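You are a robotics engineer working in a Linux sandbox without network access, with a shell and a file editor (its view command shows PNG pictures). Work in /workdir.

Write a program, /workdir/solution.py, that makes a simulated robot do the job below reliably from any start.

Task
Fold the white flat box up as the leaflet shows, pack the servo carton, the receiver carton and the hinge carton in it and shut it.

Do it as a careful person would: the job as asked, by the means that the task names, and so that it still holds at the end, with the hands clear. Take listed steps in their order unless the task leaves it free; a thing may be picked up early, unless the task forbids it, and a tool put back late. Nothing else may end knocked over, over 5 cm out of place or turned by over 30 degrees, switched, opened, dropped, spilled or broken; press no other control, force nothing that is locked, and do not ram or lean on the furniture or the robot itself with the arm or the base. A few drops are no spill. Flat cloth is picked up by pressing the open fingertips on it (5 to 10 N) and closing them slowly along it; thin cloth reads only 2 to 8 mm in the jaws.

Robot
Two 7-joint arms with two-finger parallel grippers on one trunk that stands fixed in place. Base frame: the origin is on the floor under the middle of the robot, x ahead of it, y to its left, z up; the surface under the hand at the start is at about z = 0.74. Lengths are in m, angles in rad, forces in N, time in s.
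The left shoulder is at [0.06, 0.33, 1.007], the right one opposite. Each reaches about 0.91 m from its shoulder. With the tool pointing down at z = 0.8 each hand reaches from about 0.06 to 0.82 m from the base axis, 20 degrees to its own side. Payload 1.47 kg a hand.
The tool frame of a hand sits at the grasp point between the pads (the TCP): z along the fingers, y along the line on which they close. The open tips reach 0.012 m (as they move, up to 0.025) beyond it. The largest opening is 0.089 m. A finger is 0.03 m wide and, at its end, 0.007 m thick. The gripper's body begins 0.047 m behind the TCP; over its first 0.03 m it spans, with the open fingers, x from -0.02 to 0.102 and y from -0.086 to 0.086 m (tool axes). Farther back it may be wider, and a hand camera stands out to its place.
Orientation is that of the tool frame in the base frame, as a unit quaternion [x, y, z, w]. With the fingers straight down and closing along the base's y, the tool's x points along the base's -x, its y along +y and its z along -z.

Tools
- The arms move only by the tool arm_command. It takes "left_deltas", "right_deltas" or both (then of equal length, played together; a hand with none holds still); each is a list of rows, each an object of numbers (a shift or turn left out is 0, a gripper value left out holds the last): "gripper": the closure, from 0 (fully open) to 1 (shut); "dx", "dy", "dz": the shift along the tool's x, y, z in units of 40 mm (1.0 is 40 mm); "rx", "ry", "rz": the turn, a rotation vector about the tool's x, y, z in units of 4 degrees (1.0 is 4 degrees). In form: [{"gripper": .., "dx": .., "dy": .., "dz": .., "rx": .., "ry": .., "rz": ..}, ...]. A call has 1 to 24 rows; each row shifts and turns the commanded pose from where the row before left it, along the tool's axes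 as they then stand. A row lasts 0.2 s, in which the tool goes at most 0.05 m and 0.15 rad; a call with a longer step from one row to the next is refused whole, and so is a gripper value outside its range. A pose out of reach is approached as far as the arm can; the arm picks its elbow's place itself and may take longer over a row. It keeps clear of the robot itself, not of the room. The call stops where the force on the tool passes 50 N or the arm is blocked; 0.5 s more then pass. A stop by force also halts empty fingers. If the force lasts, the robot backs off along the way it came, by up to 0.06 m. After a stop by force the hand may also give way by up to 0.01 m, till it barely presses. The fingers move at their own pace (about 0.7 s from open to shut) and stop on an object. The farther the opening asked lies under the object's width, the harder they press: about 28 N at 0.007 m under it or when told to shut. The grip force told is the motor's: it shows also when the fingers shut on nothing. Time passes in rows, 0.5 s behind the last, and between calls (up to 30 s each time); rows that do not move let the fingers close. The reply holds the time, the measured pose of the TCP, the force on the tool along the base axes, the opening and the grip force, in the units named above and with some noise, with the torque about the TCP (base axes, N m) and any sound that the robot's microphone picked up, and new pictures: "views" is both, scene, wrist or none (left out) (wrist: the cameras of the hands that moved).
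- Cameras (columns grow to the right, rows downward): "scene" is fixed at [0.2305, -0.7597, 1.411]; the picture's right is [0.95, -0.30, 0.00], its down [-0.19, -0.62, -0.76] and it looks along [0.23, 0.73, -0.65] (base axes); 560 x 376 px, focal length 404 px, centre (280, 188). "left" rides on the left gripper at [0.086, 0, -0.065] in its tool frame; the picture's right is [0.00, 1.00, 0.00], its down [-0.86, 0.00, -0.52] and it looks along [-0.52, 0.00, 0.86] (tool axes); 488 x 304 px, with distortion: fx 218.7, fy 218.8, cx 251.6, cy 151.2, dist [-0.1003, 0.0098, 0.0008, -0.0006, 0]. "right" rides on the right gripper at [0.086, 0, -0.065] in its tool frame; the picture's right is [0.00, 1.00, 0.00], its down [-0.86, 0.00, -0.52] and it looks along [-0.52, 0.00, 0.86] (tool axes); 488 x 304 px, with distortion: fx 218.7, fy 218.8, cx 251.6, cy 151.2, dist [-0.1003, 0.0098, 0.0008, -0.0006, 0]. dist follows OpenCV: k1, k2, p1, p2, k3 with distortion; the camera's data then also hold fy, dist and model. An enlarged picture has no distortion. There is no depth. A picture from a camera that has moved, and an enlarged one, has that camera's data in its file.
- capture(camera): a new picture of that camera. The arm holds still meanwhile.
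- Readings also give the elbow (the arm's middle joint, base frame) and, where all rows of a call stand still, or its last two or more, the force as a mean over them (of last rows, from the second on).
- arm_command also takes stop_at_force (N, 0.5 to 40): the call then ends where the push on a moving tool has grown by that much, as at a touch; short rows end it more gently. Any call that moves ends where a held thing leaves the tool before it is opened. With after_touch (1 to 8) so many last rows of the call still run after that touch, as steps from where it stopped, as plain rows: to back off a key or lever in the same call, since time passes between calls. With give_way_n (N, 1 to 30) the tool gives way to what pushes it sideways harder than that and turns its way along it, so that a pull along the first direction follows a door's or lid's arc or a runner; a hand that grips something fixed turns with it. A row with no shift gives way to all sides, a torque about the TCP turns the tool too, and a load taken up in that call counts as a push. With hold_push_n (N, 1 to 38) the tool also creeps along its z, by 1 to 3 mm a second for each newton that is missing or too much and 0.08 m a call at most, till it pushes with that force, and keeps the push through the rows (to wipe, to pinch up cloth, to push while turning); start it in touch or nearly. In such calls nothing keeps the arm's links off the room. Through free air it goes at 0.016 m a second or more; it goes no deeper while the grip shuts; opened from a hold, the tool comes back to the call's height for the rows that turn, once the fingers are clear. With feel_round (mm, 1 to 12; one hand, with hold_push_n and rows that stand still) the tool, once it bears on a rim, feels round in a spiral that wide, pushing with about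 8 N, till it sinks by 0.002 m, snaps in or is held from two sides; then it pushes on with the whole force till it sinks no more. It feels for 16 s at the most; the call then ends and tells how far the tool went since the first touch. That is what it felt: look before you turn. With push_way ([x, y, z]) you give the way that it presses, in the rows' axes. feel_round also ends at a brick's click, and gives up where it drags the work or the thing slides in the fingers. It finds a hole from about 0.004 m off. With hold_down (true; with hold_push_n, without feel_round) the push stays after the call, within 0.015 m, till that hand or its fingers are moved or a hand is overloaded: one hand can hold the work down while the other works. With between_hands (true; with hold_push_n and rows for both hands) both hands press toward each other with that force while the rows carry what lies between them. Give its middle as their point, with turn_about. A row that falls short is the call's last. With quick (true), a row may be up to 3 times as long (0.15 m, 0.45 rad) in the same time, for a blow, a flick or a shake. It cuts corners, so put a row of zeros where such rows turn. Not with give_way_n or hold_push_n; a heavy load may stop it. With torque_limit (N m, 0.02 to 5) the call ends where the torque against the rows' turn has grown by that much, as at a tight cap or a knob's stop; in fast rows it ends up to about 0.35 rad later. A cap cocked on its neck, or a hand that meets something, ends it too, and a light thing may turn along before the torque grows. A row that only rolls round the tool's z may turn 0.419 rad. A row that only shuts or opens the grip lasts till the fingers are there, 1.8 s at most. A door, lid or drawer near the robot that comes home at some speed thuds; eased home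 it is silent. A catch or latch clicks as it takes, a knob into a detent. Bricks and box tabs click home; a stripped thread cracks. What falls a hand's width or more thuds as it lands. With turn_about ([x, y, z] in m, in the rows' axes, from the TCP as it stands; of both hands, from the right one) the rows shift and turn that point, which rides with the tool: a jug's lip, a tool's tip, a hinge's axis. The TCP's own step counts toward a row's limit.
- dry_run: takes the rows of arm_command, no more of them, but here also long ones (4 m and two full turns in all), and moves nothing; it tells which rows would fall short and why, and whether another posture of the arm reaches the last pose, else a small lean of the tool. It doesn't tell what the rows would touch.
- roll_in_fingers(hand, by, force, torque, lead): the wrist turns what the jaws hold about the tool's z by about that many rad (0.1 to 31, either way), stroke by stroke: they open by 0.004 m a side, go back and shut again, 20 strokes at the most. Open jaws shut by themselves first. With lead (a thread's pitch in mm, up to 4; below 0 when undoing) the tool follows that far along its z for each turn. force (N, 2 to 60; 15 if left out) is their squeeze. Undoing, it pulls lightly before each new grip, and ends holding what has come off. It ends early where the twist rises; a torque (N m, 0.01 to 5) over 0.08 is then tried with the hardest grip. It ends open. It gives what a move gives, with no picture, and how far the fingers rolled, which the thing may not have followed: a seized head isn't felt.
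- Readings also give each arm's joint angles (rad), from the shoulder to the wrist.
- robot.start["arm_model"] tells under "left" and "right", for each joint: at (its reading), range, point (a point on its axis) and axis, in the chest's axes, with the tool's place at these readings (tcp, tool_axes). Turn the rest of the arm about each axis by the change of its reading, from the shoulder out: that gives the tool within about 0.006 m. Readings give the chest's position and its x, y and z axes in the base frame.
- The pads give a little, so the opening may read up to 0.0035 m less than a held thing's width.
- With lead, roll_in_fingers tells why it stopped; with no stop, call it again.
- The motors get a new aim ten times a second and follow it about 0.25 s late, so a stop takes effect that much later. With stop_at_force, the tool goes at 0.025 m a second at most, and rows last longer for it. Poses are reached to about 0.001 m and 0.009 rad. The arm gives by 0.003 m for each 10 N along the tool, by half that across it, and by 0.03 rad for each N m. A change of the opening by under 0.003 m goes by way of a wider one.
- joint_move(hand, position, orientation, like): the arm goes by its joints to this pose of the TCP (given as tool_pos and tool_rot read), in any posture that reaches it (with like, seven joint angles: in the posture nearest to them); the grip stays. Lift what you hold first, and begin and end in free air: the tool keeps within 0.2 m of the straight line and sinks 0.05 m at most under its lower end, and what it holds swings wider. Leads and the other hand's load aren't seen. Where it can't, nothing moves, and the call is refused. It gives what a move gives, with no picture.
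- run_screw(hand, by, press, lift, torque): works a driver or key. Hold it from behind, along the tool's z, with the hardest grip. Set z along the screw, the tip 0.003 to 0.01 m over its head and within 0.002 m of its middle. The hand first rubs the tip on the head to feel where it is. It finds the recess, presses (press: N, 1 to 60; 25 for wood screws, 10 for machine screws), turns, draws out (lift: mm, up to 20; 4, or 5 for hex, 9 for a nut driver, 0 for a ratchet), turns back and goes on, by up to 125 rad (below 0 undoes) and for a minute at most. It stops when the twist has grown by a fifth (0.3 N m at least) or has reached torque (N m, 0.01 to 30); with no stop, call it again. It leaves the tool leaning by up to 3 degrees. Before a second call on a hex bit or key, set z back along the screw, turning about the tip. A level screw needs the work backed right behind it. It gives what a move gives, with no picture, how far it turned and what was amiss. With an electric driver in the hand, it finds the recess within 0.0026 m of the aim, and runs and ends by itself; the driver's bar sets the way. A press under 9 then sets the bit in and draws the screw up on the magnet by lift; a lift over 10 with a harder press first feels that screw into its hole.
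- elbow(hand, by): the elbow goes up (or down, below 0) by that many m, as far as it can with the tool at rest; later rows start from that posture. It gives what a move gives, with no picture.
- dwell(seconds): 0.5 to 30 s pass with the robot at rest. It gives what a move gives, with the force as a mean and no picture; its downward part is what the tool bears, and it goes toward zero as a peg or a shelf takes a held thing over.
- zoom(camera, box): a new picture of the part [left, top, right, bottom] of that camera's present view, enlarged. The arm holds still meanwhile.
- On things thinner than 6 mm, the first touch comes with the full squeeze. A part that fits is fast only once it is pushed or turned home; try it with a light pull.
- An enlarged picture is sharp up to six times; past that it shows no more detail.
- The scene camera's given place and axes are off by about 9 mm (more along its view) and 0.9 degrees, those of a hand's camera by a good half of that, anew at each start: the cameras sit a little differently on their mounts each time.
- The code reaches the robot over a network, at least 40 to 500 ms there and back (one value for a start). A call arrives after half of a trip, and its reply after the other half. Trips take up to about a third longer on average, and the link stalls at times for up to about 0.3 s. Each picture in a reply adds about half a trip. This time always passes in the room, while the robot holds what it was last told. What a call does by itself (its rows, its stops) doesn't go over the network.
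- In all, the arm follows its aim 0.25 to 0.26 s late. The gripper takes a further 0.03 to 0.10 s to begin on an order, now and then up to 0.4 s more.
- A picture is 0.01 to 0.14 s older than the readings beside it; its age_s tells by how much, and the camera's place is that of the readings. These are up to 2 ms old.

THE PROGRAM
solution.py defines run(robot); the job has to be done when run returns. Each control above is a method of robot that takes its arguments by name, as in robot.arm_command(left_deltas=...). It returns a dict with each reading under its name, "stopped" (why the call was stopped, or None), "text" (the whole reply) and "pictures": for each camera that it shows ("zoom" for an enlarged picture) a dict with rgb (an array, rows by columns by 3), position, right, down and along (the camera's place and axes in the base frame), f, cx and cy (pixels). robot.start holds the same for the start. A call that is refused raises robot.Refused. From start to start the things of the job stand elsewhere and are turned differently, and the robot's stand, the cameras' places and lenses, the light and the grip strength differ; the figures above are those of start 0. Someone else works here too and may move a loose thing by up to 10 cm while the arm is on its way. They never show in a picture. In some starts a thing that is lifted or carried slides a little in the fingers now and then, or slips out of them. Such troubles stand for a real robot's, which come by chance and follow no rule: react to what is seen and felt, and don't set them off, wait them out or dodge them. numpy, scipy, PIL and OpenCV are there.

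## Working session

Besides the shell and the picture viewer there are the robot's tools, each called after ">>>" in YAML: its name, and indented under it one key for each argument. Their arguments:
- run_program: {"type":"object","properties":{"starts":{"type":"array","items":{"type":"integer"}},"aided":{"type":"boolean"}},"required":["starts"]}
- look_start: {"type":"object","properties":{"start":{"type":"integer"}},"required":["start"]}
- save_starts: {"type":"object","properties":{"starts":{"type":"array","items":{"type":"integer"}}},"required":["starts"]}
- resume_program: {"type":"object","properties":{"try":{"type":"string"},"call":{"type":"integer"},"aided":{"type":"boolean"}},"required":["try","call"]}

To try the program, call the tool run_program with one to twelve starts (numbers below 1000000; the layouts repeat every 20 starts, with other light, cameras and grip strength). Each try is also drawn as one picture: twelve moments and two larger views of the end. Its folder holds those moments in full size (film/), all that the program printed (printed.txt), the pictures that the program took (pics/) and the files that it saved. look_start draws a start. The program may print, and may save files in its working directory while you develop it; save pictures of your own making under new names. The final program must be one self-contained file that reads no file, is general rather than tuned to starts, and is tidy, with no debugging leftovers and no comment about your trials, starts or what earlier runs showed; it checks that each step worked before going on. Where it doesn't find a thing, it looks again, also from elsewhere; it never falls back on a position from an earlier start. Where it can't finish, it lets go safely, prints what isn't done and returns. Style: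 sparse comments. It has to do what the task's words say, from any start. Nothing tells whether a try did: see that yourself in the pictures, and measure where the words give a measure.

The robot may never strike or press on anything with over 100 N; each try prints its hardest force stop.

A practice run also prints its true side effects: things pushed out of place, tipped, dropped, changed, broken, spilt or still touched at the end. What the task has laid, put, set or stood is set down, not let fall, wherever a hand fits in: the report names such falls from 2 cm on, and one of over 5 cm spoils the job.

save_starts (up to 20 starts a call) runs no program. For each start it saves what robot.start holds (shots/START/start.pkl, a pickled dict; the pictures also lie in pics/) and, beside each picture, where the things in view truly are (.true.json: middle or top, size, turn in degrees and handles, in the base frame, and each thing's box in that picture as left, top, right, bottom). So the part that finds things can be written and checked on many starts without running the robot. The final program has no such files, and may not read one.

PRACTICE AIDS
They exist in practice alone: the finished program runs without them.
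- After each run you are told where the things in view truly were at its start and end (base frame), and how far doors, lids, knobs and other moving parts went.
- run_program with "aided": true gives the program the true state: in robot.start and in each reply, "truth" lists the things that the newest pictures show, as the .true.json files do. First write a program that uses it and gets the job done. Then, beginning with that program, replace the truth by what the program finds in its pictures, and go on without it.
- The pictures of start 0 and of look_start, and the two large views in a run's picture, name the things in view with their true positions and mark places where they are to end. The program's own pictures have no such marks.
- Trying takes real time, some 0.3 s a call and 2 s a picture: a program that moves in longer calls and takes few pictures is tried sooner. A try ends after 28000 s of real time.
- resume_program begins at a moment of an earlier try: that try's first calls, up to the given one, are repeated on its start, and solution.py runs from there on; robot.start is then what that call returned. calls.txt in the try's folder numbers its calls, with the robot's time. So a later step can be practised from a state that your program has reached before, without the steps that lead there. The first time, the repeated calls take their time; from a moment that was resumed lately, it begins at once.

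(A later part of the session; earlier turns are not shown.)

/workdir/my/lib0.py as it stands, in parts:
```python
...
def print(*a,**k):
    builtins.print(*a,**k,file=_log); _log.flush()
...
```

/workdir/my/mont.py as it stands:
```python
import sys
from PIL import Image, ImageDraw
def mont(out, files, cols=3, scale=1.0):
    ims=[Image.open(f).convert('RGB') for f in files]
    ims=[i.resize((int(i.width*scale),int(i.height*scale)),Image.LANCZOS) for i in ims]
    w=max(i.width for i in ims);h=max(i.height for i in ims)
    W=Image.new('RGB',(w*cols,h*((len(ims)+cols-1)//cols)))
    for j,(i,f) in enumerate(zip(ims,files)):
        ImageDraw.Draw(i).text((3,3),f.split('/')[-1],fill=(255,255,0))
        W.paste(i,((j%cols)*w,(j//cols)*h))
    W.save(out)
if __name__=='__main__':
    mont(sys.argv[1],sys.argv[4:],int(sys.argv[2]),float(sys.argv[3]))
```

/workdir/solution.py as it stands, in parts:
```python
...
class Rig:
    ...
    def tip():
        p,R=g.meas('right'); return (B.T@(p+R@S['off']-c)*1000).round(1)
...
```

>>> run_program:
  starts: [3]
  aided: true

```text
start 3: the program ran to its end; ended at 206 s after 87 calls; force stops 0; side effects: parcel is still touched; picture: runs/013_start3/film.png
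truly, at the start (base frame, m): white flat box middle [0.496, -0.049, 0.741], turned 178.0 degrees; servo carton middle [0.454, 0.197, 0.75], turned -156.0 degrees; white flat box inside top [0.496, -0.051, 0.743], turned 178.0 degrees; receiver carton middle [0.362, 0.263, 0.749], turned -24.0 degrees; hinge carton middle [0.672, 0.241, 0.749], turned -6.0 degrees; aileron servo middle [0.427, 0.355, 0.756], turned -82.0 degrees; wing rib middle [0.583, 0.332, 0.761], turned -90.0 degrees; wing rib middle [0.587, 0.304, 0.761], turned -90.0 degrees; wing rib middle [0.591, 0.36, 0.761], turned -90.0 degrees; wing rib middle [0.585, 0.388, 0.761], turned -90.0 degrees; wing rib middle [0.59, 0.416, 0.761], turned -90.0 degrees; white flat box right side middle [0.373, -0.045, 0.741], turned to 0.0 degrees (shut 90.0, open 0.0); root brace middle [0.447, 0.465, 0.752], turned -90.0 degrees; wing rib middle [0.582, 0.444, 0.761], turned -90.0 degrees; white flat box back wall middle [0.493, -0.158, 0.741], turned to -0.0 degrees (shut 90.0, open 0.0); servo mount middle [0.391, 0.465, 0.755], turned -90.0 degrees
truly, at the end (base frame, m): white flat box middle [0.506, -0.048, 0.741], turned -179.0 degrees; servo carton middle [0.454, 0.197, 0.75], turned -156.0 degrees; white flat box inside top [0.506, -0.05, 0.743], turned -179.0 degrees; receiver carton middle [0.362, 0.263, 0.749], turned -24.0 degrees; hinge carton middle [0.672, 0.241, 0.749], turned -6.0 degrees; white flat box front wall middle [0.505, 0.06, 0.742], turned to 0.1 degrees (shut 90.0, open 0.0); white flat box right side middle [0.402, -0.049, 0.767], turned to 72.2 degrees (shut 90.0, open 0.0); white flat box wall top middle [0.505, 0.09, 0.742], turned to -0.0 degrees (shut 90.0, open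 0.0); white flat box right back ear middle [0.403, -0.157, 0.767], turned to 0.0 degrees (shut 90.0, open 0.0); white flat box inner wall middle [0.504, 0.119, 0.742], turned to -0.0 degrees (shut 90.0, open 0.0); white flat box left front ear middle [0.628, 0.061, 0.742], turned to 0.1 degrees (shut 90.0, open 0.0); white flat box left side middle [0.63, -0.047, 0.742], turned to 0.0 degrees (shut 90.0, open 0.0); white flat box right front ear middle [0.401, 0.058, 0.767], turned to 0.1 degrees (shut 90.0, open 0.0); white flat box back wall middle [0.508, -0.157, 0.741], turned to 0.0 degrees (shut 90.0, open 0.0); white flat box left back ear middle [0.631, -0.154, 0.742], turned to 0.0 degrees (shut 90.0, open 0.0); white flat box right lid wing middle [0.396, -0.264, 0.742], turned to 0.0 degrees (shut 90.0, open 0.0)
truly, parts that move: white flat box right side turns from 90 (shut) to 0 (open) degrees: 0 at the start, 0 to 130.6 on the way, 72.2 at the end; white flat box back wall turns from 90 (shut) to 0 (open) degrees: -0 at the start, -0 to 0.1 on the way, 0 at the end; white flat box right back ear turns from 90 (shut) to 0 (open) degrees: 0 at the start, 0 to 0.1 on the way, 0 at the end; white flat box right front ear turns from 90 (shut) to 0 (open) degrees: -0 at the start, -0 to 0.1 on the way, 0.1 at the end; white flat box right lid wing turns from 90 (shut) to 0 (open) degrees: 0 at the start, 0 to 0 on the way, 0 at the end; white flat box front wall turns from 90 (shut) to 0 (open) degrees: -0 at the start, -0 to 0.1 on the way, 0.1 at the end; white flat box lid turns from 90 (shut) to 0 (open) degrees: 0 at the start, -0.1 to 0 on the way, -0 at the end; white flat box wall top turns from 90 (shut) to 0 (open) degrees: -0 at the start, -0 to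 -0 on the way, -0 at the end
```

```bash
cd /workdir; d=$(ls -d runs/* | tail -1); cat $d/log.txt
```

```text
[-0.81  0.   22.18]
3 1 [ 0.01  0.07 -0.32] [-157.3  -30.     1.3] [-1.09  0.55  2.36] [-137.2  -29.7    2.9]
   12 [ 0.05  0.1  -0.02] [-136.6  -30.1    9.2] tq 0  box [0.496, -0.049, 0.741] 178.0 tilt 0
3 0 [ 0.01  0.25 -0.22] [-157.8  -30.     0.8] [-10.27  -2.34   3.76] [-142.3  -31.3    0.5]
   12 [-7.9  -0.53 -0.94] [-141.4  -31.7    6.8] tq 90 rs=7 box [0.502, -0.048, 0.741] 179.0 tilt 0
3 -1.5 [-0.93 -0.63  3.78] [-157.1  -29.6    0.4] [-9.69  0.74  4.26] [-141.8  -29.7    0.2]
   12 [-7.74  0.3  -1.24] [-140.2  -30.9    7.2] tq 108 rs=7 box [0.504, -0.048, 0.741] 179.0 tilt 0
6 1 [-0.11 -0.24  0.21] [-156.4  -30.     2.1] [-1.73 -0.12  2.63] [-136.7  -29.9    3.3]
   12 [ 0.14 -0.01 -0.09] [-135.   -29.8    9.2] tq 3  box [0.503, -0.048, 0.741] 179.0 tilt 0
6 0 [-0.13 -0.21 -0.17] [-156.3  -30.3    1.6] [-0.58  0.03  2.88] [-137.1  -29.4    3.3]
   12 [-0.04 -0.08 -0.04] [-136.3  -30.     9.7] tq 2  box [0.503, -0.048, 0.741] 179.0 tilt 0
6 -1.5 [-0.31  0.3   1.16] [-156.9  -29.9    0.6] [-5.35  0.74  2.65] [-141.   -29.5    0.6]
   12 [-5.07  1.53 -0.99] [-139.7  -30.4    8.1] tq 84 rs=8 box [0.504, -0.049, 0.741] 180.0 tilt 0
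12 0 [0.4  0.09 0.6 ] [-157.2  -29.8    1.3] [-3.79 -0.07  6.69] [-138.   -29.2    3.2]
   12 [ 0.06 -0.11  0.03] [-136.4  -29.6    9.4] tq -2  box [0.504, -0.049, 0.741] 180.0 tilt 0
12 -2 [-2.29 -0.87  5.26] [-157.8  -29.7    1.1] [-5.89  0.35  7.6 ] [-140.5  -29.2    1. ]
   12 [-5.14  1.26 -1.1 ] [-139.3  -30.3    7.2] tq 85 rs=7 box [0.504, -0.049, 0.741] 180.0 tilt 0
4 -1.5 [-0.8   0.19  3.18] [-157.   -29.5    0.5] [-5.97 -0.12  3.58] [-140.3  -29.8    0.4]
   12 [-5.6   1.65 -1.21] [-139.2  -30.8    8.2] tq 99 rs=8 box [0.504, -0.049, 0.741] 180.0 tilt 0
   20 [-7.34  0.12 -1.56] [-137.5  -31.7   11. ] tq 148 rs=12 box [0.505, -0.049, 0.741] -180.0 tilt 0
   60 [-11.12  -1.46   4.7 ] [-123.4  -31.6   34.9] tq 191 rs=41 box [0.507, -0.049, 0.741] -179.0 tilt 0
   90 [-11.5   -6.52  21.06] [-101.2  -30.4   49.9] tq 215 rs=70 box [0.507, -0.049, 0.741] -179.0 tilt 0
   50 [-8.11 -3.03  5.77] [-125.7  -31.6   31.3] tq 7 rs=36 box [0.507, -0.048, 0.741] -179.0 tilt 0
   90 [-11.16  -5.75  20.98] [-101.   -30.    49.9] tq 185 rs=70 box [0.508, -0.048, 0.741] -179.0 tilt 0
   50 [-7.56 -2.98  5.82] [-125.7  -31.1   31.4] tq -17 rs=36 box [0.508, -0.048, 0.741] -179.0 tilt 0
   110 [-3.83 -0.16  1.83] [-86.7 -30.   38.7] tq 138 rs=88 box [0.508, -0.048, 0.741] -179.0 tilt 0
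   70 [-0.92  0.71 -0.17] [-111.5  -30.    38.1] tq 39 rs=60 box [0.508, -0.048, 0.741] -179.0 tilt 0
   130 [-3.06  0.35  3.52] [-73.5 -29.7  34.1] tq 142 rs=108 box [0.507, -0.048, 0.741] -179.0 tilt 0
   85 [-0.84 -0.43 -0.52] [-101.8  -30.    40.2] tq 40 rs=71 box [0.507, -0.048, 0.741] -179.0 tilt 0
   130 [-2.56  0.32  3.42] [-73.5 -29.8  34.6] tq 126 rs=109 box [0.507, -0.048, 0.741] -179.0 tilt 0
   130 [-2.84  0.05  2.9 ] [-73.6 -29.9  34.5] tq 128 rs=109 box [0.507, -0.048, 0.741] -179.0 tilt 0
   85 [-0.87  0.47  0.06] [-101.9  -29.9   40. ] tq 33 rs=71 box [0.507, -0.048, 0.741] -179.0 tilt 0
   150 [-1.71  0.36  4.82] [-64.  -29.1  25.3] tq 145 rs=131 box [0.507, -0.048, 0.741] -179.0 tilt 0
   100 [-0.54 -0.15 -0.35] [-91.9 -30.2  39.6] tq 23 rs=82 box [0.507, -0.048, 0.741] -179.0 tilt 0
rs=72 box [0.507, -0.048, 0.741] -179.0 tilt 0
rs=72 box [0.507, -0.048, 0.741] -179.0 tilt 0
rs=72 box [0.506, -0.048, 0.741] -179.0 tilt 0
```

```bash
cd /workdir
cat > my/outline.py <<'E'
import json,cv2,numpy as np
def load(f):
    d=json.load(open(f+'.json')); return cv2.imread(f+'.png'),{k:np.array(v) for k,v in d.items()}
c=np.array([0.4963,-0.0493]);yaw=np.radians(-1.8)
B=np.array([[np.cos(yaw),-np.sin(yaw)],[np.sin(yaw),np.cos(yaw)]])
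im,d=load('runs/004_start3/pics/004_zoom')
s=3
Y,X=np.meshgrid(np.arange(-350,220,1/s),np.arange(-170,170,1/s))
P=np.stack([X,Y],-1)/1000@B.T+c
P=np.concatenate([P,np.full(X.shape+(1,),0.743)],-1)-d['position']
z=P@d['along'];u=d['cx']+d['f']*(P@d['right'])/z-0.5;v=d['cy']+d['f']*(P@d['down'])/z-0.5
o=cv2.remap(im,u.astype('f4'),v.astype('f4'),cv2.INTER_CUBIC)
g=o[...,2].astype(float)-o[...,0]*0.5
m=(g>np.mean([g[500,900],g[30,300]])).astype('u1')
cs,_=cv2.findContours(m,cv2.RETR_LIST,cv2.CHAIN_APPROX_NONE)
cs=sorted(cs,key=cv2.contourArea)[::-1]
for k in cs[:1]:
    a=cv2.approxPolyDP(k,2.5,True)[:,0]
    print([(round(p[1]/s-170,1),round(p[0]/s-350,1)) for p in a.tolist()])
    cv2.polylines(o,[a],True,(0,0,255),1)
cv2.imwrite('my/m.png',o)
E
python3 my/outline.py
```

```text
[(-79.0, -320.7), (67.3, -320.3), (77.0, -282.7), (71.3, -286.3), (70.0, -286.3), (68.3, -283.7), (65.7, -283.7), (67.0, -284.7), (64.0, -286.0), (62.0, -284.0), (63.7, -283.7), (62.0, -283.7), (60.0, -281.3), (56.3, -281.0), (55.7, -282.0), (51.0, -279.7), (49.0, -281.0), (47.7, -279.7), (41.7, -278.7), (32.7, -279.3), (24.7, -277.0), (26.3, -275.3), (28.0, -276.3), (36.7, -274.3), (43.0, -275.0), (46.3, -273.7), (59.3, -273.7), (61.3, -272.7), (66.3, -274.0), (67.7, -272.7), (80.3, -272.0), (78.7, -269.0), (75.0, -268.7), (74.0, -270.7), (72.3, -269.7), (75.0, -266.7), (80.0, -265.0), (79.7, -260.7), (78.3, -259.3), (80.3, -255.7), (77.3, -252.0), (79.7, -250.0), (79.0, -244.3), (81.3, -240.0), (80.0, -236.7), (82.3, -233.3), (80.7, -229.3), (83.7, -226.3), (61.3, -213.7), (56.7, -209.7), (56.0, -193.0), (59.7, -190.7), (59.7, -188.7), (61.7, -186.3), (84.7, -179.3), (108.0, -174.0), (115.7, -173.7), (124.7, -176.0), (117.0, -160.3), (104.0, -143.3), (94.7, -136.7), (86.7, -135.3), (85.0, -132.3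), (85.3, -129.3), (90.0, -127.3), (90.0, -77.0), (91.7, -72.7), (94.3, -73.7), (94.3, -131.0), (129.7, -131.3), (140.0, -112.7), (140.0, -73.3), (142.3, -70.3), (144.0, 66.3), (142.3, 66.7), (111.3, 52.3), (104.3, 51.7), (55.7, 64.7), (53.7, 68.7), (50.7, 70.3), (49.3, 76.3), (33.7, 76.3), (31.0, 78.3), (32.0, 81.7), (49.3, 82.0), (49.3, 86.7), (52.3, 90.7), (85.7, 115.3), (93.7, 123.0), (94.0, 136.7), (89.3, 138.7), (88.0, 192.7), (85.7, 195.3), (68.3, 195.3), (64.7, 198.3), (43.3, 198.7), (35.3, 198.3), (32.3, 195.7), (-36.7, 196.0), (-40.0, 199.0), (-69.3, 199.3), (-73.0, 196.3), (-91.3, 196.3), (-92.3, 195.0), (-94.7, 157.0), (-94.7, 141.0), (-95.7, 139.7), (-99.0, 139.3), (-99.7, 92.3), (-98.3, 84.0), (-100.3, 83.0), (-102.0, 84.0), (-102.0, 142.7), (-138.3, 143.0), (-148.7, 123.3), (-148.7, 85.0), (-150.7, 83.0), (-151.7, -69.0), (-149.3, -72.7), (-150.0, -110.7), (-141.3, -128.0), (-139.0, -130.3), (-103.3, -130.0), (-102.7, -72.3), (-100.3, -71.7), (-98.7, -76.7), (-99.3, -125.7), (-98.3, -127.3), (-95.0, -128.3), (-96.7, -134.0), (-104.7, -135.3), (-112.7, -140.7), (-121.7, -150.0), (-130.7, -163.7), (-139.7, -181.0), (-140.0, -252.3), (-117.0, -262.7), (-96.7, -270.0), (-96.0, -276.3), (-90.0, -278.3), (-84.0, -305.3)]
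```

View /workdir/my/m.png

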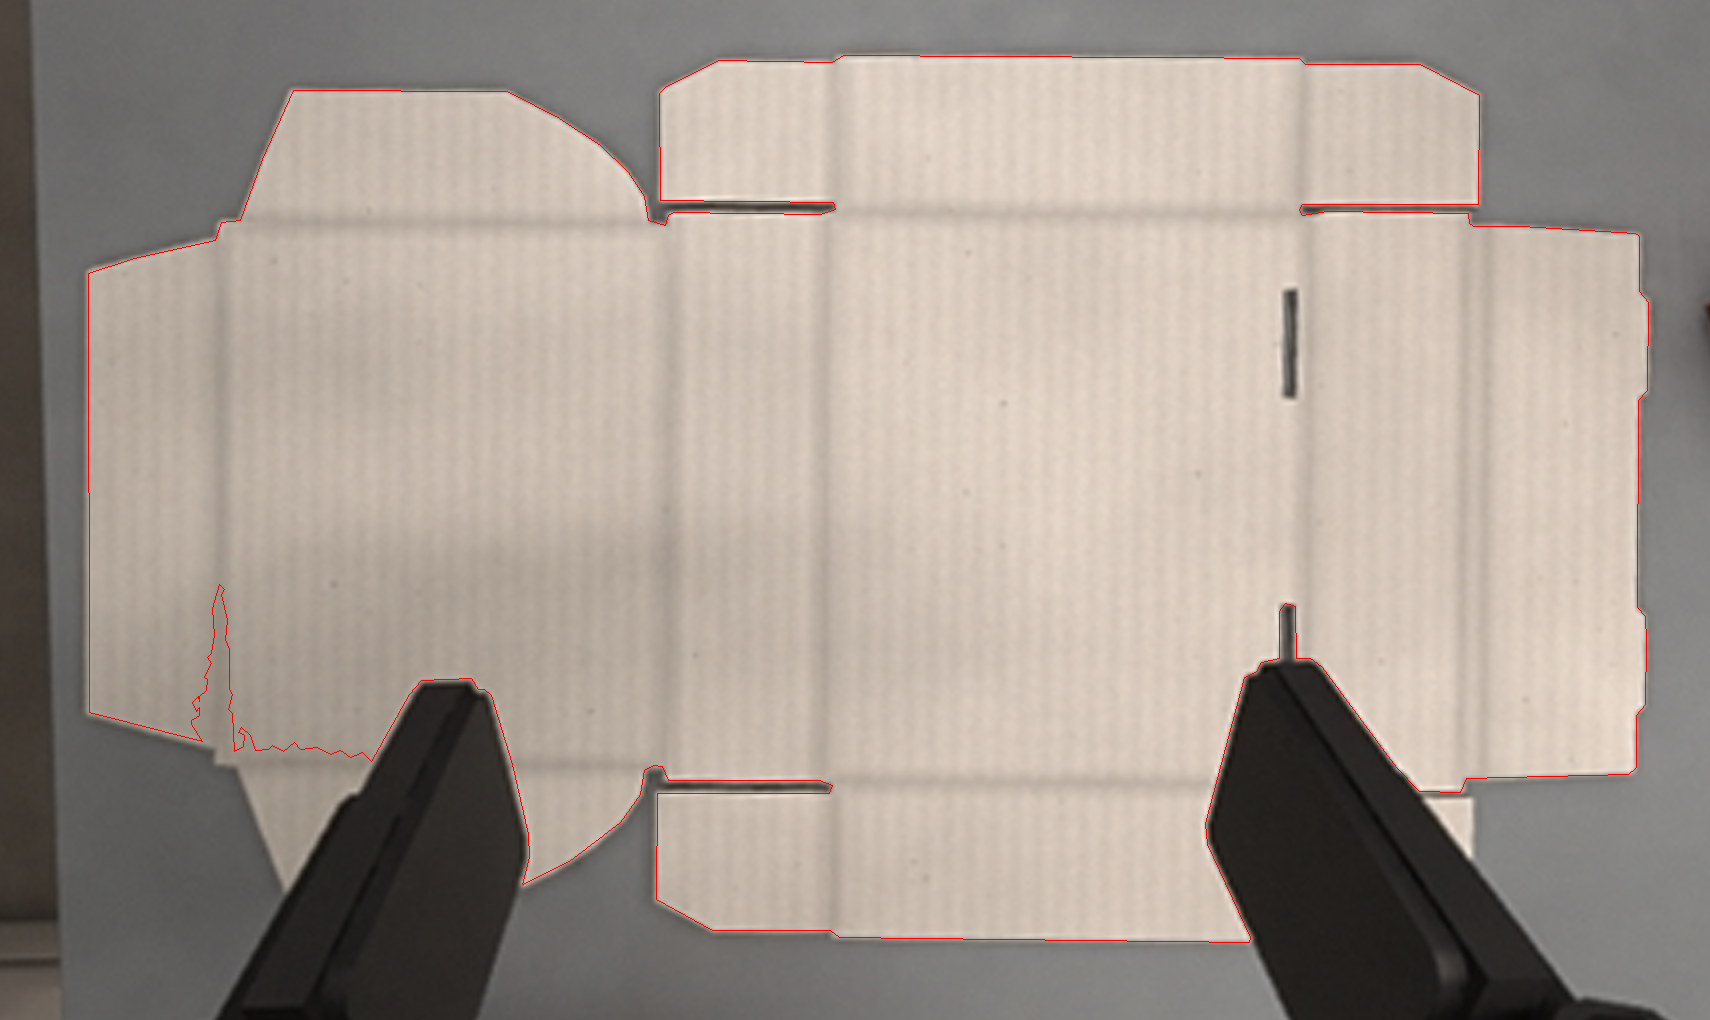

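```bash
cd /workdir && mkdir -p src && cat > src/a_motion.py <<'E'
"""Folds a flat mailer box, packs three cartons into it and shuts it.

Lengths are in mm, angles in degrees, forces in N. The box frame lies on the table under the
middle of the box's floor: y points to the front wall, x to the side that is far from the robot.
"""
import cv2
import numpy as np
from scipy.optimize import least_squares
from scipy.spatial.transform import Rotation

HANDS = ("left", "right")
X, Y, Z = np.eye(3)
OPEN = 88.6
TABLE = 740.0


class Failed(Exception):
    pass


def sin(a):
    return np.sin(np.radians(a))


def cos(a):
    return np.cos(np.radians(a))


def vec(*v):
    return np.array(v, float)


def turn(axis, angle):
    return Rotation.from_rotvec(np.radians(angle) * np.asarray(axis, float)).as_matrix()


def heading(angle):
    return vec(cos(angle), sin(angle), 0)


def steps(a, b, size):
    """Values after a, up to b, at most size apart."""
    return np.linspace(a, b, int(np.ceil(abs(b - a) / size - 1e-9)) + 1)[1:]


def stance(camera, lean=0.0, toward=0.0):
    """Fingers down, the camera on the given heading, the wrist leaning toward another."""
    return turn(np.cross(Z, heading(toward)), lean) @ turn(Z, camera) @ np.diag([1.0, -1.0, -1.0])


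def tip_reach(gap):
    """How far the fingertips stand beyond the TCP; the fingers swing on 55 mm links."""
    return np.sqrt(55.0 ** 2 - (gap / 2 - 9) ** 2) - 29.95


class Pose:
    """A hand's place, given by the point midway between its fingertips."""

    def __init__(self, tip, axes, gap):
        self.tip, self.axes, self.gap = np.array(tip, float), axes, gap

    @property
    def tcp(self):
        return self.tip - tip_reach(self.gap) * self.axes[:, 2]

    def moved(self, by):
        return Pose(self.tip + by, self.axes, self.gap)

    def at_height(self, z):
        return self.moved(Z * (TABLE + z - self.tip[2]))

    def with_gap(self, gap):
        return Pose(self.tip, self.axes, gap)

    def toward(self, other, stride, swing=7.0):
        spin = Rotation.from_matrix(self.axes.T @ other.axes).as_rotvec()
        way = max(np.linalg.norm(other.tip - self.tip), np.linalg.norm(other.tcp - self.tcp))
        n = max(1, int(np.ceil(max(way / stride, np.degrees(np.linalg.norm(spin)) / swing) - 1e-6)))
        return [Pose(self.tip + (other.tip - self.tip) * k / n,
                     self.axes @ Rotation.from_rotvec(spin * k / n).as_matrix(), other.gap)
                for k in range(1, n + 1)]


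class Rig:
    """Moves the hands by absolute poses."""

    def __init__(self, robot):
        self.robot = robot
        self.reply = robot.start
        self.aim = {hand: self.pose(hand) for hand in HANDS}

    def pose(self, hand):
        axes = Rotation.from_quat(self.reply[hand + "_tool_rot"]).as_matrix()
        gap = float(np.clip(1000 * self.reply[hand + "_finger_gap"], 0, OPEN))
        return Pose(1000 * vec(*self.reply[hand + "_tool_pos"]) + tip_reach(gap) * axes[:, 2], axes, gap)

    def force(self, hand):
        return vec(*self.reply.get(hand + "_mean force", self.reply[hand + "_wrist_force"]))

    def rows(self, hand, poses):
        rows, last = [], self.aim[hand]
        for pose in poses:
            shift = last.axes.T @ (pose.tcp - last.tcp) / 40
            spin = Rotation.from_matrix(last.axes.T @ pose.axes).as_rotvec(degrees=True) / 4
            row = dict(zip(("dx", "dy", "dz", "rx", "ry", "rz"), np.r_[shift, spin].round(7).tolist()))
            if pose.gap != last.gap:
                row["gripper"] = float(np.clip(1 - pose.gap / OPEN, 0, 1))
            rows.append(row)
            last = pose
        return rows

    def play(self, paths, **options):
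        """Plays one pose a row. False if a call was stopped or fell short."""
        n = max(map(len, paths.values()))
        paths = {hand: path + [path[-1]] * (n - len(path)) for hand, path in paths.items()}
        size = int(np.ceil(n / np.ceil(n / 24)))
        for first in range(0, n, size):
            part = {hand: path[first:first + size] for hand, path in paths.items()}
            rows = {hand + "_deltas": self.rows(hand, poses) for hand, poses in part.items()}
            self.reply = self.robot.arm_command(**rows, **options)
            whole = True
            for hand, poses in part.items():
                self.aim[hand] = poses[-1]
                if self.reply["stopped"] or hand + " hand out of reach" in self.reply["text"]:
                    now, gap = self.pose(hand), poses[-1].gap
                    self.aim[hand] = Pose(now.tcp + tip_reach(gap) * now.axes[:, 2], now.axes, gap)
                    whole = False
            if not whole:
                return False
        return True

    def path(self, hand, poses, stride):
        path = [self.aim[hand]]
        for pose in poses:
            path += path[-1].toward(pose, stride)
        return path[1:]

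    def move(self, hand, *poses, stride=30.0, still=0, **options):
        path = self.path(hand, poses, stride)
        return self.play({hand: path + [path[-1]] * still}, **options)

    def feel(self, hand, *poses, stride=4.0):
        """Moves, then gives the mean force on the tool."""
        self.move(hand, *poses, stride=stride, still=3)
        return self.force(hand)

    def jump(self, hand, pose, like):
        self.reply = self.robot.joint_move(hand=hand, position=(pose.tcp / 1000).tolist(), like=list(map(float, like)),
                                           orientation=Rotation.from_matrix(pose.axes).as_quat().tolist())
        self.aim[hand] = pose
E
cat > src/z_debug.py <<'E'

# ---------------- debugging only
import builtins, time, pickle
np.set_printoptions(suppress=True, precision=1, linewidth=200)
_log = open('log.txt', 'w')
def print(*a, **k):
    builtins.print(*a, **k, file=_log); _log.flush()
def truth(rep):
    return {t['name'].replace('white flat box ', '').replace('white flat ', ''): t for t in rep.get('truth', [])}
def ang(rep):
    T = truth(rep)
    return ' '.join(f"{''.join(w[0] for w in n.split())}={t['now']:.0f}" for n, t in sorted(T.items()) if 'now' in t and abs(t['now']) > 0.6) + (f" box {T['box']['centre']} {(T['box']['yaw'])%360-180} tilt {T['box']['tilt']}" if 'box' in T else '')
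class Spy:
    def __init__(s, robot):
        s.r = robot; s.start = robot.start; s.Refused = robot.Refused; s.n = 0; s.last = robot.start
    def __getattr__(s, name):
        f = getattr(s.r, name)
        def call(**k):
            try: rep = f(**k)
            except s.Refused as e:
                print('   REFUSED', name, str(e)[:200]); raise
            s.n += 1; s.last = rep
            ex = [l[:190] for l in rep['text'].split('\n') if not l.startswith(('left_', 'right_', 'chest', 'time_s', 'left joints', 'right joints')) and 'as much as was asked' not in l]
            if ex and name in ('arm_command', 'joint_move', 'dwell'): print('   NOTE', s.n, ex)
            return rep
        return call
def zoom_at(robot, cam, pic, P, half):
    d = np.array(P) / 1000 - pic['position']; z = d @ pic['along']
    u = pic['cx'] + pic['f'] * (d @ pic['right']) / z; v = pic['cy'] + pic['f'] * (d @ pic['down']) / z
    w = pic['f'] * half / 1000 / z; H, W = (376, 560) if cam == 'scene' else (304, 488); h = w * H / W
    return robot.zoom(camera=cam, box=[int(max(0, u - w)), int(max(0, v - h)), int(min(W, u + w)), int(min(H, v + h))])
E
cat > src/x1.py <<'E'

def natural(hand, pose):
    side = 1 if hand == "left" else -1
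    to = pose.tip - vec(60, 330 * side, 0)
    j1 = -side * np.arctan2(to[1], to[0])
    camera = np.arctan2(pose.axes[1, 0], pose.axes[0, 0])
    return [j1, 0.2, 0, 2.1, 0, 0.9, (j1 + side * camera + np.pi) % (2 * np.pi) - np.pi]

PEG = np.array([(15, 6), (8, 12.5)])

class Job:
    def __init__(self, robot):
        self.robot = robot = Spy(robot)
        self.rig = Rig(robot)
        self.sc = robot.capture(camera='scene')['pictures']['scene']
        self.locate()
    def locate(self):
        b = truth(self.robot.last)['box']
        self.origin = vec(b['centre'][0] * 1000, b['centre'][1] * 1000, TABLE); self.B = turn(Z, b['yaw'] - 180)
    def at(self, tip, axes, gap):
        return Pose(self.origin + self.B @ np.asarray(tip, float), self.B @ axes, gap)
    def log(self, tag, hand=None):
        s = ''
        if hand: s = f"{hand[0]} tip {self.B.T @ (self.rig.pose(hand).tip - self.origin)} gap {self.rig.pose(hand).gap:.1f} F {self.B.T @ self.rig.force(hand)}"
        print(f'[{self.robot.n}]', tag, s, ang(self.robot.last))
    def snap(self, y=0, half=190):
        zoom_at(self.robot, 'scene', self.sc, self.origin + self.B @ vec(0, y, 30), half)
    def goto(self, hand, pose, over=90):
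        rig = self.rig; now = rig.aim[hand]
        h = max(over, now.tip[2] - TABLE)
        rig.move(hand, now.at_height(h), pose.at_height(max(over, pose.tip[2] - TABLE)), pose)
    def hold(self, hand, x, y, axes, gap, force=24):
        rig = self.rig
        low = 15 * abs(axes[2, 0]) + 3
        self.goto(hand, self.at((x, y, low + 6), axes, gap))
        to = rig.aim[hand].tip - vec(60, 330 if hand == 'left' else -330, 0); to[2] = 0; to /= np.linalg.norm(to)
        F = rig.feel(hand, self.at((x, y, low), axes, gap), self.at((x, y, low - 11), axes, gap).moved(-4 * to))
        self.log('hold', hand)
        F = rig.feel(hand, rig.aim[hand].moved(vec(F[0] / 1.5, F[1] / 1.5, (F[2] - force) / 1.6)))
        self.log('hold', hand)
    def raise_panel(self, hand, hinge, out, length, camera, to, lean=8, gap=36):
        rig = self.rig
        u = heading(out); axes = stance(camera, lean, out)
        inward = -axes[:, 1] * np.sign(axes[:, 1] @ u)
        def pad(r, z): return self.at(vec(*hinge, 0) + r * u + z * Z + inward * gap / 2, axes, gap)
        def arc(a, r, dr=0, dz=0): return pad(r * cos(a) + 1.5 * sin(a) + dr, r * sin(a) + 1.5 - 1.5 * cos(a) + dz)
        self.goto(hand, pad(length + 7, 8))
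        F = rig.feel(hand, pad(length + 7, -1.5)); self.log('down', hand)
        r = length - 12
        F = rig.feel(hand, pad(r, -1.5), stride=3); self.log('pushed', hand)
        push = (self.B @ u) @ F - 0.3 * F[2]
        r -= np.clip((11 - push) / 0.7, -4, 8)
        F = rig.feel(hand, pad(r, -1), *[arc(a, r) for a in steps(0, 30, 5)]); self.log(f'lifted r={r:.0f}', hand)
        F = rig.feel(hand, *[arc(a, r + (a - 30) / 8) for a in steps(30, 75, 5)]); self.log('lifted', hand)
        def sweep(a, s=14):
            return arc(a, length, -s * sin(lean), -s * cos(lean)) if a < 90 - lean else arc(a, length - s)
        rig.feel(hand, arc(55, length + 4), arc(30, length + 6), pad(length + 4, 8), stride=8); self.log('released', hand)
        rig.feel(hand, *[sweep(a) for a in steps(25, 90, 8)], stride=8); self.log('90', hand)
        rig.feel(hand, *[sweep(a) for a in steps(90, to, 8)], stride=8); self.log('over', hand)
        rig.move(hand, *[sweep(a) for a in steps(to, 60, 12)], stride=12); self.log('back', hand)
    def fold_ear(self, hand, sx, sy, axes, to=150):
        rig = self.rig
        def peg(a, r=40, z=24):
            e = vec(-sx * sin(a), sy * cos(a), 0); n = vec(sx * cos(a), sy * sin(a), 0)
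            m = np.abs([n @ axes[:, 0], n @ axes[:, 1]])
            return self.at(vec(sx * 97.5, sy * 78.3, z) + r * e + n * (1.5 + (PEG @ m).max()), axes, 0)
        self.goto(hand, peg(-22))
        rig.feel(hand, *[peg(a) for a in steps(-22, to, 10)], stride=10); self.log('ear over', hand)
        rig.move(hand, *[peg(a) for a in steps(to, 60, 15)], stride=15); self.log('ear back', hand)

def run(robot):
    j = Job(robot); rig = j.rig
    for hand, p in (('left', j.at((0, 200, 200), stance(90), OPEN)), ('right', j.at((-50, -200, 200), stance(-90), OPEN))):
        rig.jump(hand, p, natural(hand, p))
    j.snap(-30, 230)
    j.hold('left', 0, 70, stance(90, 15, 90), 56)
    j.locate(); j.raise_panel('right', (-96.5, -30), 180, 53.5, -90, 155)
    j.locate(); j.raise_panel('right', (96.5, -30), 0, 53.5, -90, 155)
    j.locate(); j.snap()
    j.fold_ear('right', 1, -1, stance(-90)); j.fold_ear('right', -1, -1, stance(-90))
    j.snap()
    j.hold('right', 0, -115, stance(-90, 10, -90), 56)
    rig.move('left', rig.aim['left'].at_height(20), stride=8); j.locate()
    j.fold_ear('left', 1, 1, stance(90)); j.fold_ear('left', -1, 1, stance(90))
    j.goto('left', j.at((0, 180, 100), stance(0), 36))
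    j.snap(); j.log('end')
    print(rig.reply['left_joint angles'], rig.reply['right_joint angles'])
E
cat src/a_motion.py src/z_debug.py src/x1.py > solution.py; python3 -c "import ast;ast.parse(open('solution.py').read())"
```

```text
(no output)
```

>>> run_program:
  starts: [3]
  aided: true

```text
start 3: the program ran to its end; ended at 127 s after 45 calls; force stops 0; side effects: parcel back is still touched; picture: runs/014_start3/film.png
truly, at the start (base frame, m): white flat box middle [0.496, -0.049, 0.741], turned 178.0 degrees; servo carton middle [0.454, 0.197, 0.75], turned -156.0 degrees; white flat box inside top [0.496, -0.051, 0.743], turned 178.0 degrees; receiver carton middle [0.362, 0.263, 0.749], turned -24.0 degrees; hinge carton middle [0.672, 0.241, 0.749], turned -6.0 degrees; aileron servo middle [0.427, 0.355, 0.756], turned -82.0 degrees; wing rib middle [0.583, 0.332, 0.761], turned -90.0 degrees; wing rib middle [0.587, 0.304, 0.761], turned -90.0 degrees; wing rib middle [0.591, 0.36, 0.761], turned -90.0 degrees; wing rib middle [0.585, 0.388, 0.761], turned -90.0 degrees; wing rib middle [0.59, 0.416, 0.761], turned -90.0 degrees; white flat box right side middle [0.373, -0.045, 0.741], turned to 0.0 degrees (shut 90.0, open 0.0); root brace middle [0.447, 0.465, 0.752], turned -90.0 degrees; wing rib middle [0.582, 0.444, 0.761], turned -90.0 degrees; white flat box back wall middle [0.493, -0.158, 0.741], turned to -0.0 degrees (shut 90.0, open 0.0); servo mount middle [0.391, 0.465, 0.755], turned -90.0 degrees
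truly, at the end (base frame, m): white flat box middle [0.496, -0.048, 0.741], turned 178.0 degrees; servo carton middle [0.454, 0.197, 0.75], turned -156.0 degrees; white flat box inside top [0.496, -0.05, 0.743], turned 178.0 degrees; receiver carton middle [0.362, 0.263, 0.749], turned -24.0 degrees; hinge carton middle [0.672, 0.241, 0.749], turned -6.0 degrees; white flat box back wall middle [0.492, -0.156, 0.741], turned to -0.0 degrees (shut 90.0, open 0.0); white flat box lid middle [0.488, -0.259, 0.741], turned to 0.0 degrees (shut 90.0, open 0.0); white flat box inner wall middle [0.502, 0.119, 0.742], turned to -0.0 degrees (shut 90.0, open 0.0); white flat box right back ear middle [0.369, -0.151, 0.745], turned to 0.0 degrees (shut 90.0, open 0.0); white flat box left back ear middle [0.614, -0.16, 0.745], turned to -0.0 degrees (shut 90.0, open 0.0); white flat box wall top middle [0.501, 0.09, 0.742], turned to 0.0 degrees (shut 90.0, open 0.0); white flat box front wall middle [0.5, 0.06, 0.742], turned to -0.0 degrees (shut 90.0, open 0.0); white flat box right lid wing middle [0.375, -0.258, 0.742], turned to 0.0 degrees (shut 90.0, open 0.0); white flat box left lid wing middle [0.6, -0.267, 0.742], turned to 0.0 degrees (shut 90.0, open 0.0); white flat box right side middle [0.373, -0.043, 0.745], turned to 6.6 degrees (shut 90.0, open 0.0); white flat box left side middle [0.619, -0.053, 0.745], turned to 6.6 degrees (shut 90.0, open 0.0)
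truly, parts that move: white flat box right side turns from 90 (shut) to 0 (open) degrees: 0 at the start, 0 to 12.2 on the way, 6.6 at the end; white flat box back wall turns from 90 (shut) to 0 (open) degrees: -0 at the start, -1.8 to -0 on the way, -0 at the end; white flat box inner wall turns from 90 (shut) to 0 (open) degrees: -0 at the start, -0 to -0 on the way, -0 at the end; white flat box wall top turns from 90 (shut) to 0 (open) degrees: -0 at the start, -0 to -0 on the way, 0 at the end; white flat box front wall turns from 90 (shut) to 0 (open) degrees: -0 at the start, -0 to 3.2 on the way, -0 at the end; white flat box left front ear turns from 90 (shut) to 0 (open) degrees: -0 at the start, -0 to 2.9 on the way, 1.2 at the end; white flat box right front ear turns from 90 (shut) to 0 (open) degrees: -0 at the start, -0 to 2.6 on the way, 1.2 at the end; white flat box lid turns from 90 (shut) to 0 (open) degrees: 0 at the start, -0.1 to 0.6 on the way, 0 at the end
```

```bash
cd /workdir && cat > last.sh <<'E'
#!/bin/bash
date; d=$(ls -d runs/* | tail -1); echo $d; cat $d/log.txt; tail -5 $d/printed.txt
n=${1:-6}; python3 my/mont.py my/m.png 3 1 $(ls $d/pics/*zoom.png | tail -$n)
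E
chmod +x last.sh; ./last.sh 3
```

```text
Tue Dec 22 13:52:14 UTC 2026
runs/014_start3
[6] hold l tip [ 0.6 70.6  6.5] gap 57.7 F [-2.4  0.3 17. ]  box [0.496, -0.049, 0.741] -2.0 tilt 0
[7] hold l tip [-0.  70.5  6.1] gap 58.2 F [-1.8  0.  21.7]  box [0.496, -0.049, 0.741] -2.0 tilt 0
[9] down r tip [-139.   -30.     3.5] gap 36.6 F [-1.2 -1.3  5.1]  box [0.496, -0.049, 0.742] -2.0 tilt 0
[10] pushed r tip [-126.9  -29.5    2.9] gap 39.4 F [-14.1  -1.8  13.7]  box [0.498, -0.049, 0.741] -2.0 tilt 0
[11] lifted r=40 r tip [-119.6  -32.6   19.3] gap 37.4 F [-7.6 -1.8 -1.6] bw=-2 fw=3 lfe=3 rfe=2 rs=12 box [0.504, -0.049, 0.746] 0.0 tilt 3
[12] lifted r tip [-92.6 -30.3  47.4] gap 36.2 F [-0.2  0.1  0.2] bw=-1 lfe=1 rfe=1 rs=6 box [0.505, -0.049, 0.742] 0.0 tilt 0
[13] released r tip [-136.8  -31.1   10.9] gap 36.2 F [0.  0.2 0.1] bw=-1 lfe=1 rfe=1 rs=6 box [0.505, -0.049, 0.742] 0.0 tilt 0
[14] 90 r tip [-80.3 -30.6  43.7] gap 36.2 F [ 0.3 -0.1  0.2] bw=-1 lfe=1 rfe=1 rs=6 box [0.505, -0.049, 0.742] 0.0 tilt 0
[15] over r tip [-44.3 -29.9  22.1] gap 36.2 F [-0.2  0.1  0. ] bw=-1 lfe=1 rfe=1 rs=6 box [0.505, -0.049, 0.742] 0.0 tilt 0
[16] back r tip [-104.9  -30.3   35.9] gap 36.2 F [ 0.2  0.5 -0.1] bw=-1 lfe=1 rfe=1 rs=6 box [0.505, -0.049, 0.742] 0.0 tilt 0
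[18] down r tip [139.7 -30.4   3.1] gap 36.2 F [-0.7 -1.   2.8] bw=-1 lfe=1 rfe=1 rs=6 box [0.505, -0.049, 0.742] 0.0 tilt 0
[19] pushed r tip [125.7 -32.8   3.3] gap 37.6 F [ 8.  -1.1  0.8] lfe=1 rfe=1 rs=6 box [0.501, -0.048, 0.742] -1.0 tilt 0
[20] lifted r=37 r tip [117.2 -34.9  22.3] gap 38.1 F [ 9.5 -1.9 -1. ] bw=-2 fw=3 lfe=2 ls=15 rfe=3 rs=7 box [0.495, -0.048, 0.746] -2.0 tilt 3
[21] lifted r tip [ 91.1 -30.3  44.7] gap 36.6 F [-0.2 -0.  -0.3] lfe=1 ls=6 rfe=1 rs=7 box [0.495, -0.048, 0.742] -2.0 tilt 0
[22] released r tip [135.3 -30.1  10.9] gap 36.6 F [-0.2  0.2 -0.1] lfe=1 ls=6 rfe=1 rs=7 box [0.495, -0.048, 0.742] -2.0 tilt 0
[23] 90 r tip [ 79.7 -31.   44. ] gap 36.6 F [ 0.1 -0.   0.2] lfe=1 ls=6 rfe=1 rs=7 box [0.495, -0.048, 0.742] -2.0 tilt 0
[24] over r tip [ 42.7 -30.   23.1] gap 36.6 F [-0.1 -0.1 -0.2] lfe=1 ls=6 rfe=1 rs=7 box [0.495, -0.048, 0.742] -2.0 tilt 0
[25] back r tip [105.2 -30.3  36.1] gap 36.6 F [-0.6 -0.1  0.1] lfe=1 ls=6 rfe=1 rs=7 box [0.495, -0.048, 0.742] -2.0 tilt 0
[28] ear over r tip [ 63.5 -52.6  23.9] gap 0.0 F [-0.   0.1  0.1] lfe=1 ls=6 rfe=1 rs=7 box [0.496, -0.048, 0.742] -2.0 tilt 0
[29] ear back r tip [  71.2 -114.    23.4] gap 0.0 F [ 0.  -0.2  0.2] lfe=1 ls=6 rfe=1 rs=7 box [0.496, -0.048, 0.742] -2.0 tilt 0
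[31] ear over r tip [-62.9 -52.1  24.7] gap 0.0 F [ 0.   0.1 -0.2] lfe=1 ls=6 rfe=1 rs=7 box [0.496, -0.048, 0.742] -2.0 tilt 0
[32] ear back r tip [ -71.3 -114.    24.7] gap 0.0 F [-0.3 -0.5  0.4] lfe=1 ls=6 rfe=1 rs=7 box [0.496, -0.048, 0.742] -2.0 tilt 0
[35] hold r tip [  -0.4 -115.8    4.9] gap 58.0 F [-2.8  0.7 17.5] lfe=1 ls=6 rfe=1 rs=7 box [0.496, -0.048, 0.741] -2.0 tilt 0
[36] hold r tip [  -0.5 -115.7    4.8] gap 59.8 F [-3.9 -0.1 25.1] lfe=1 ls=6 rfe=1 rs=7 box [0.496, -0.048, 0.741] -2.0 tilt 0
   NOTE 37 ['stopped in row 4 (left hand): the held thing left the tool; the commanded pose is now the measured one']
[39] ear over l tip [64.  52.1 24.7] gap 0.2 F [-0.1  0.2 -0.1] lfe=1 ls=6 box [0.496, -0.048, 0.742] -2.0 tilt 0
[40] ear back l tip [ 71.7 113.6  24.8] gap 0.2 F [-0.7 -0.5  0.1] lfe=1 ls=6 box [0.496, -0.048, 0.742] -2.0 tilt 0
[42] ear over l tip [-62.8  51.7  23. ] gap 0.2 F [-0.1 -0.   0. ] rfe=1 rs=7 box [0.496, -0.048, 0.742] -2.0 tilt 0
[43] ear back l tip [-71.4 113.5  24. ] gap 0.2 F [ 0.3 -0.1 -0.4] rfe=1 rs=7 box [0.496, -0.048, 0.741] -2.0 tilt 0
[45] end  ls=7 rs=7 box [0.496, -0.048, 0.741] -2.0 tilt 0
[0.159, 0.185, 0.272, 2.136, -0.072, 0.824, 0.442] [0.028, 0.314, 0.288, 2.344, 0.162, 0.438, 1.763]
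```

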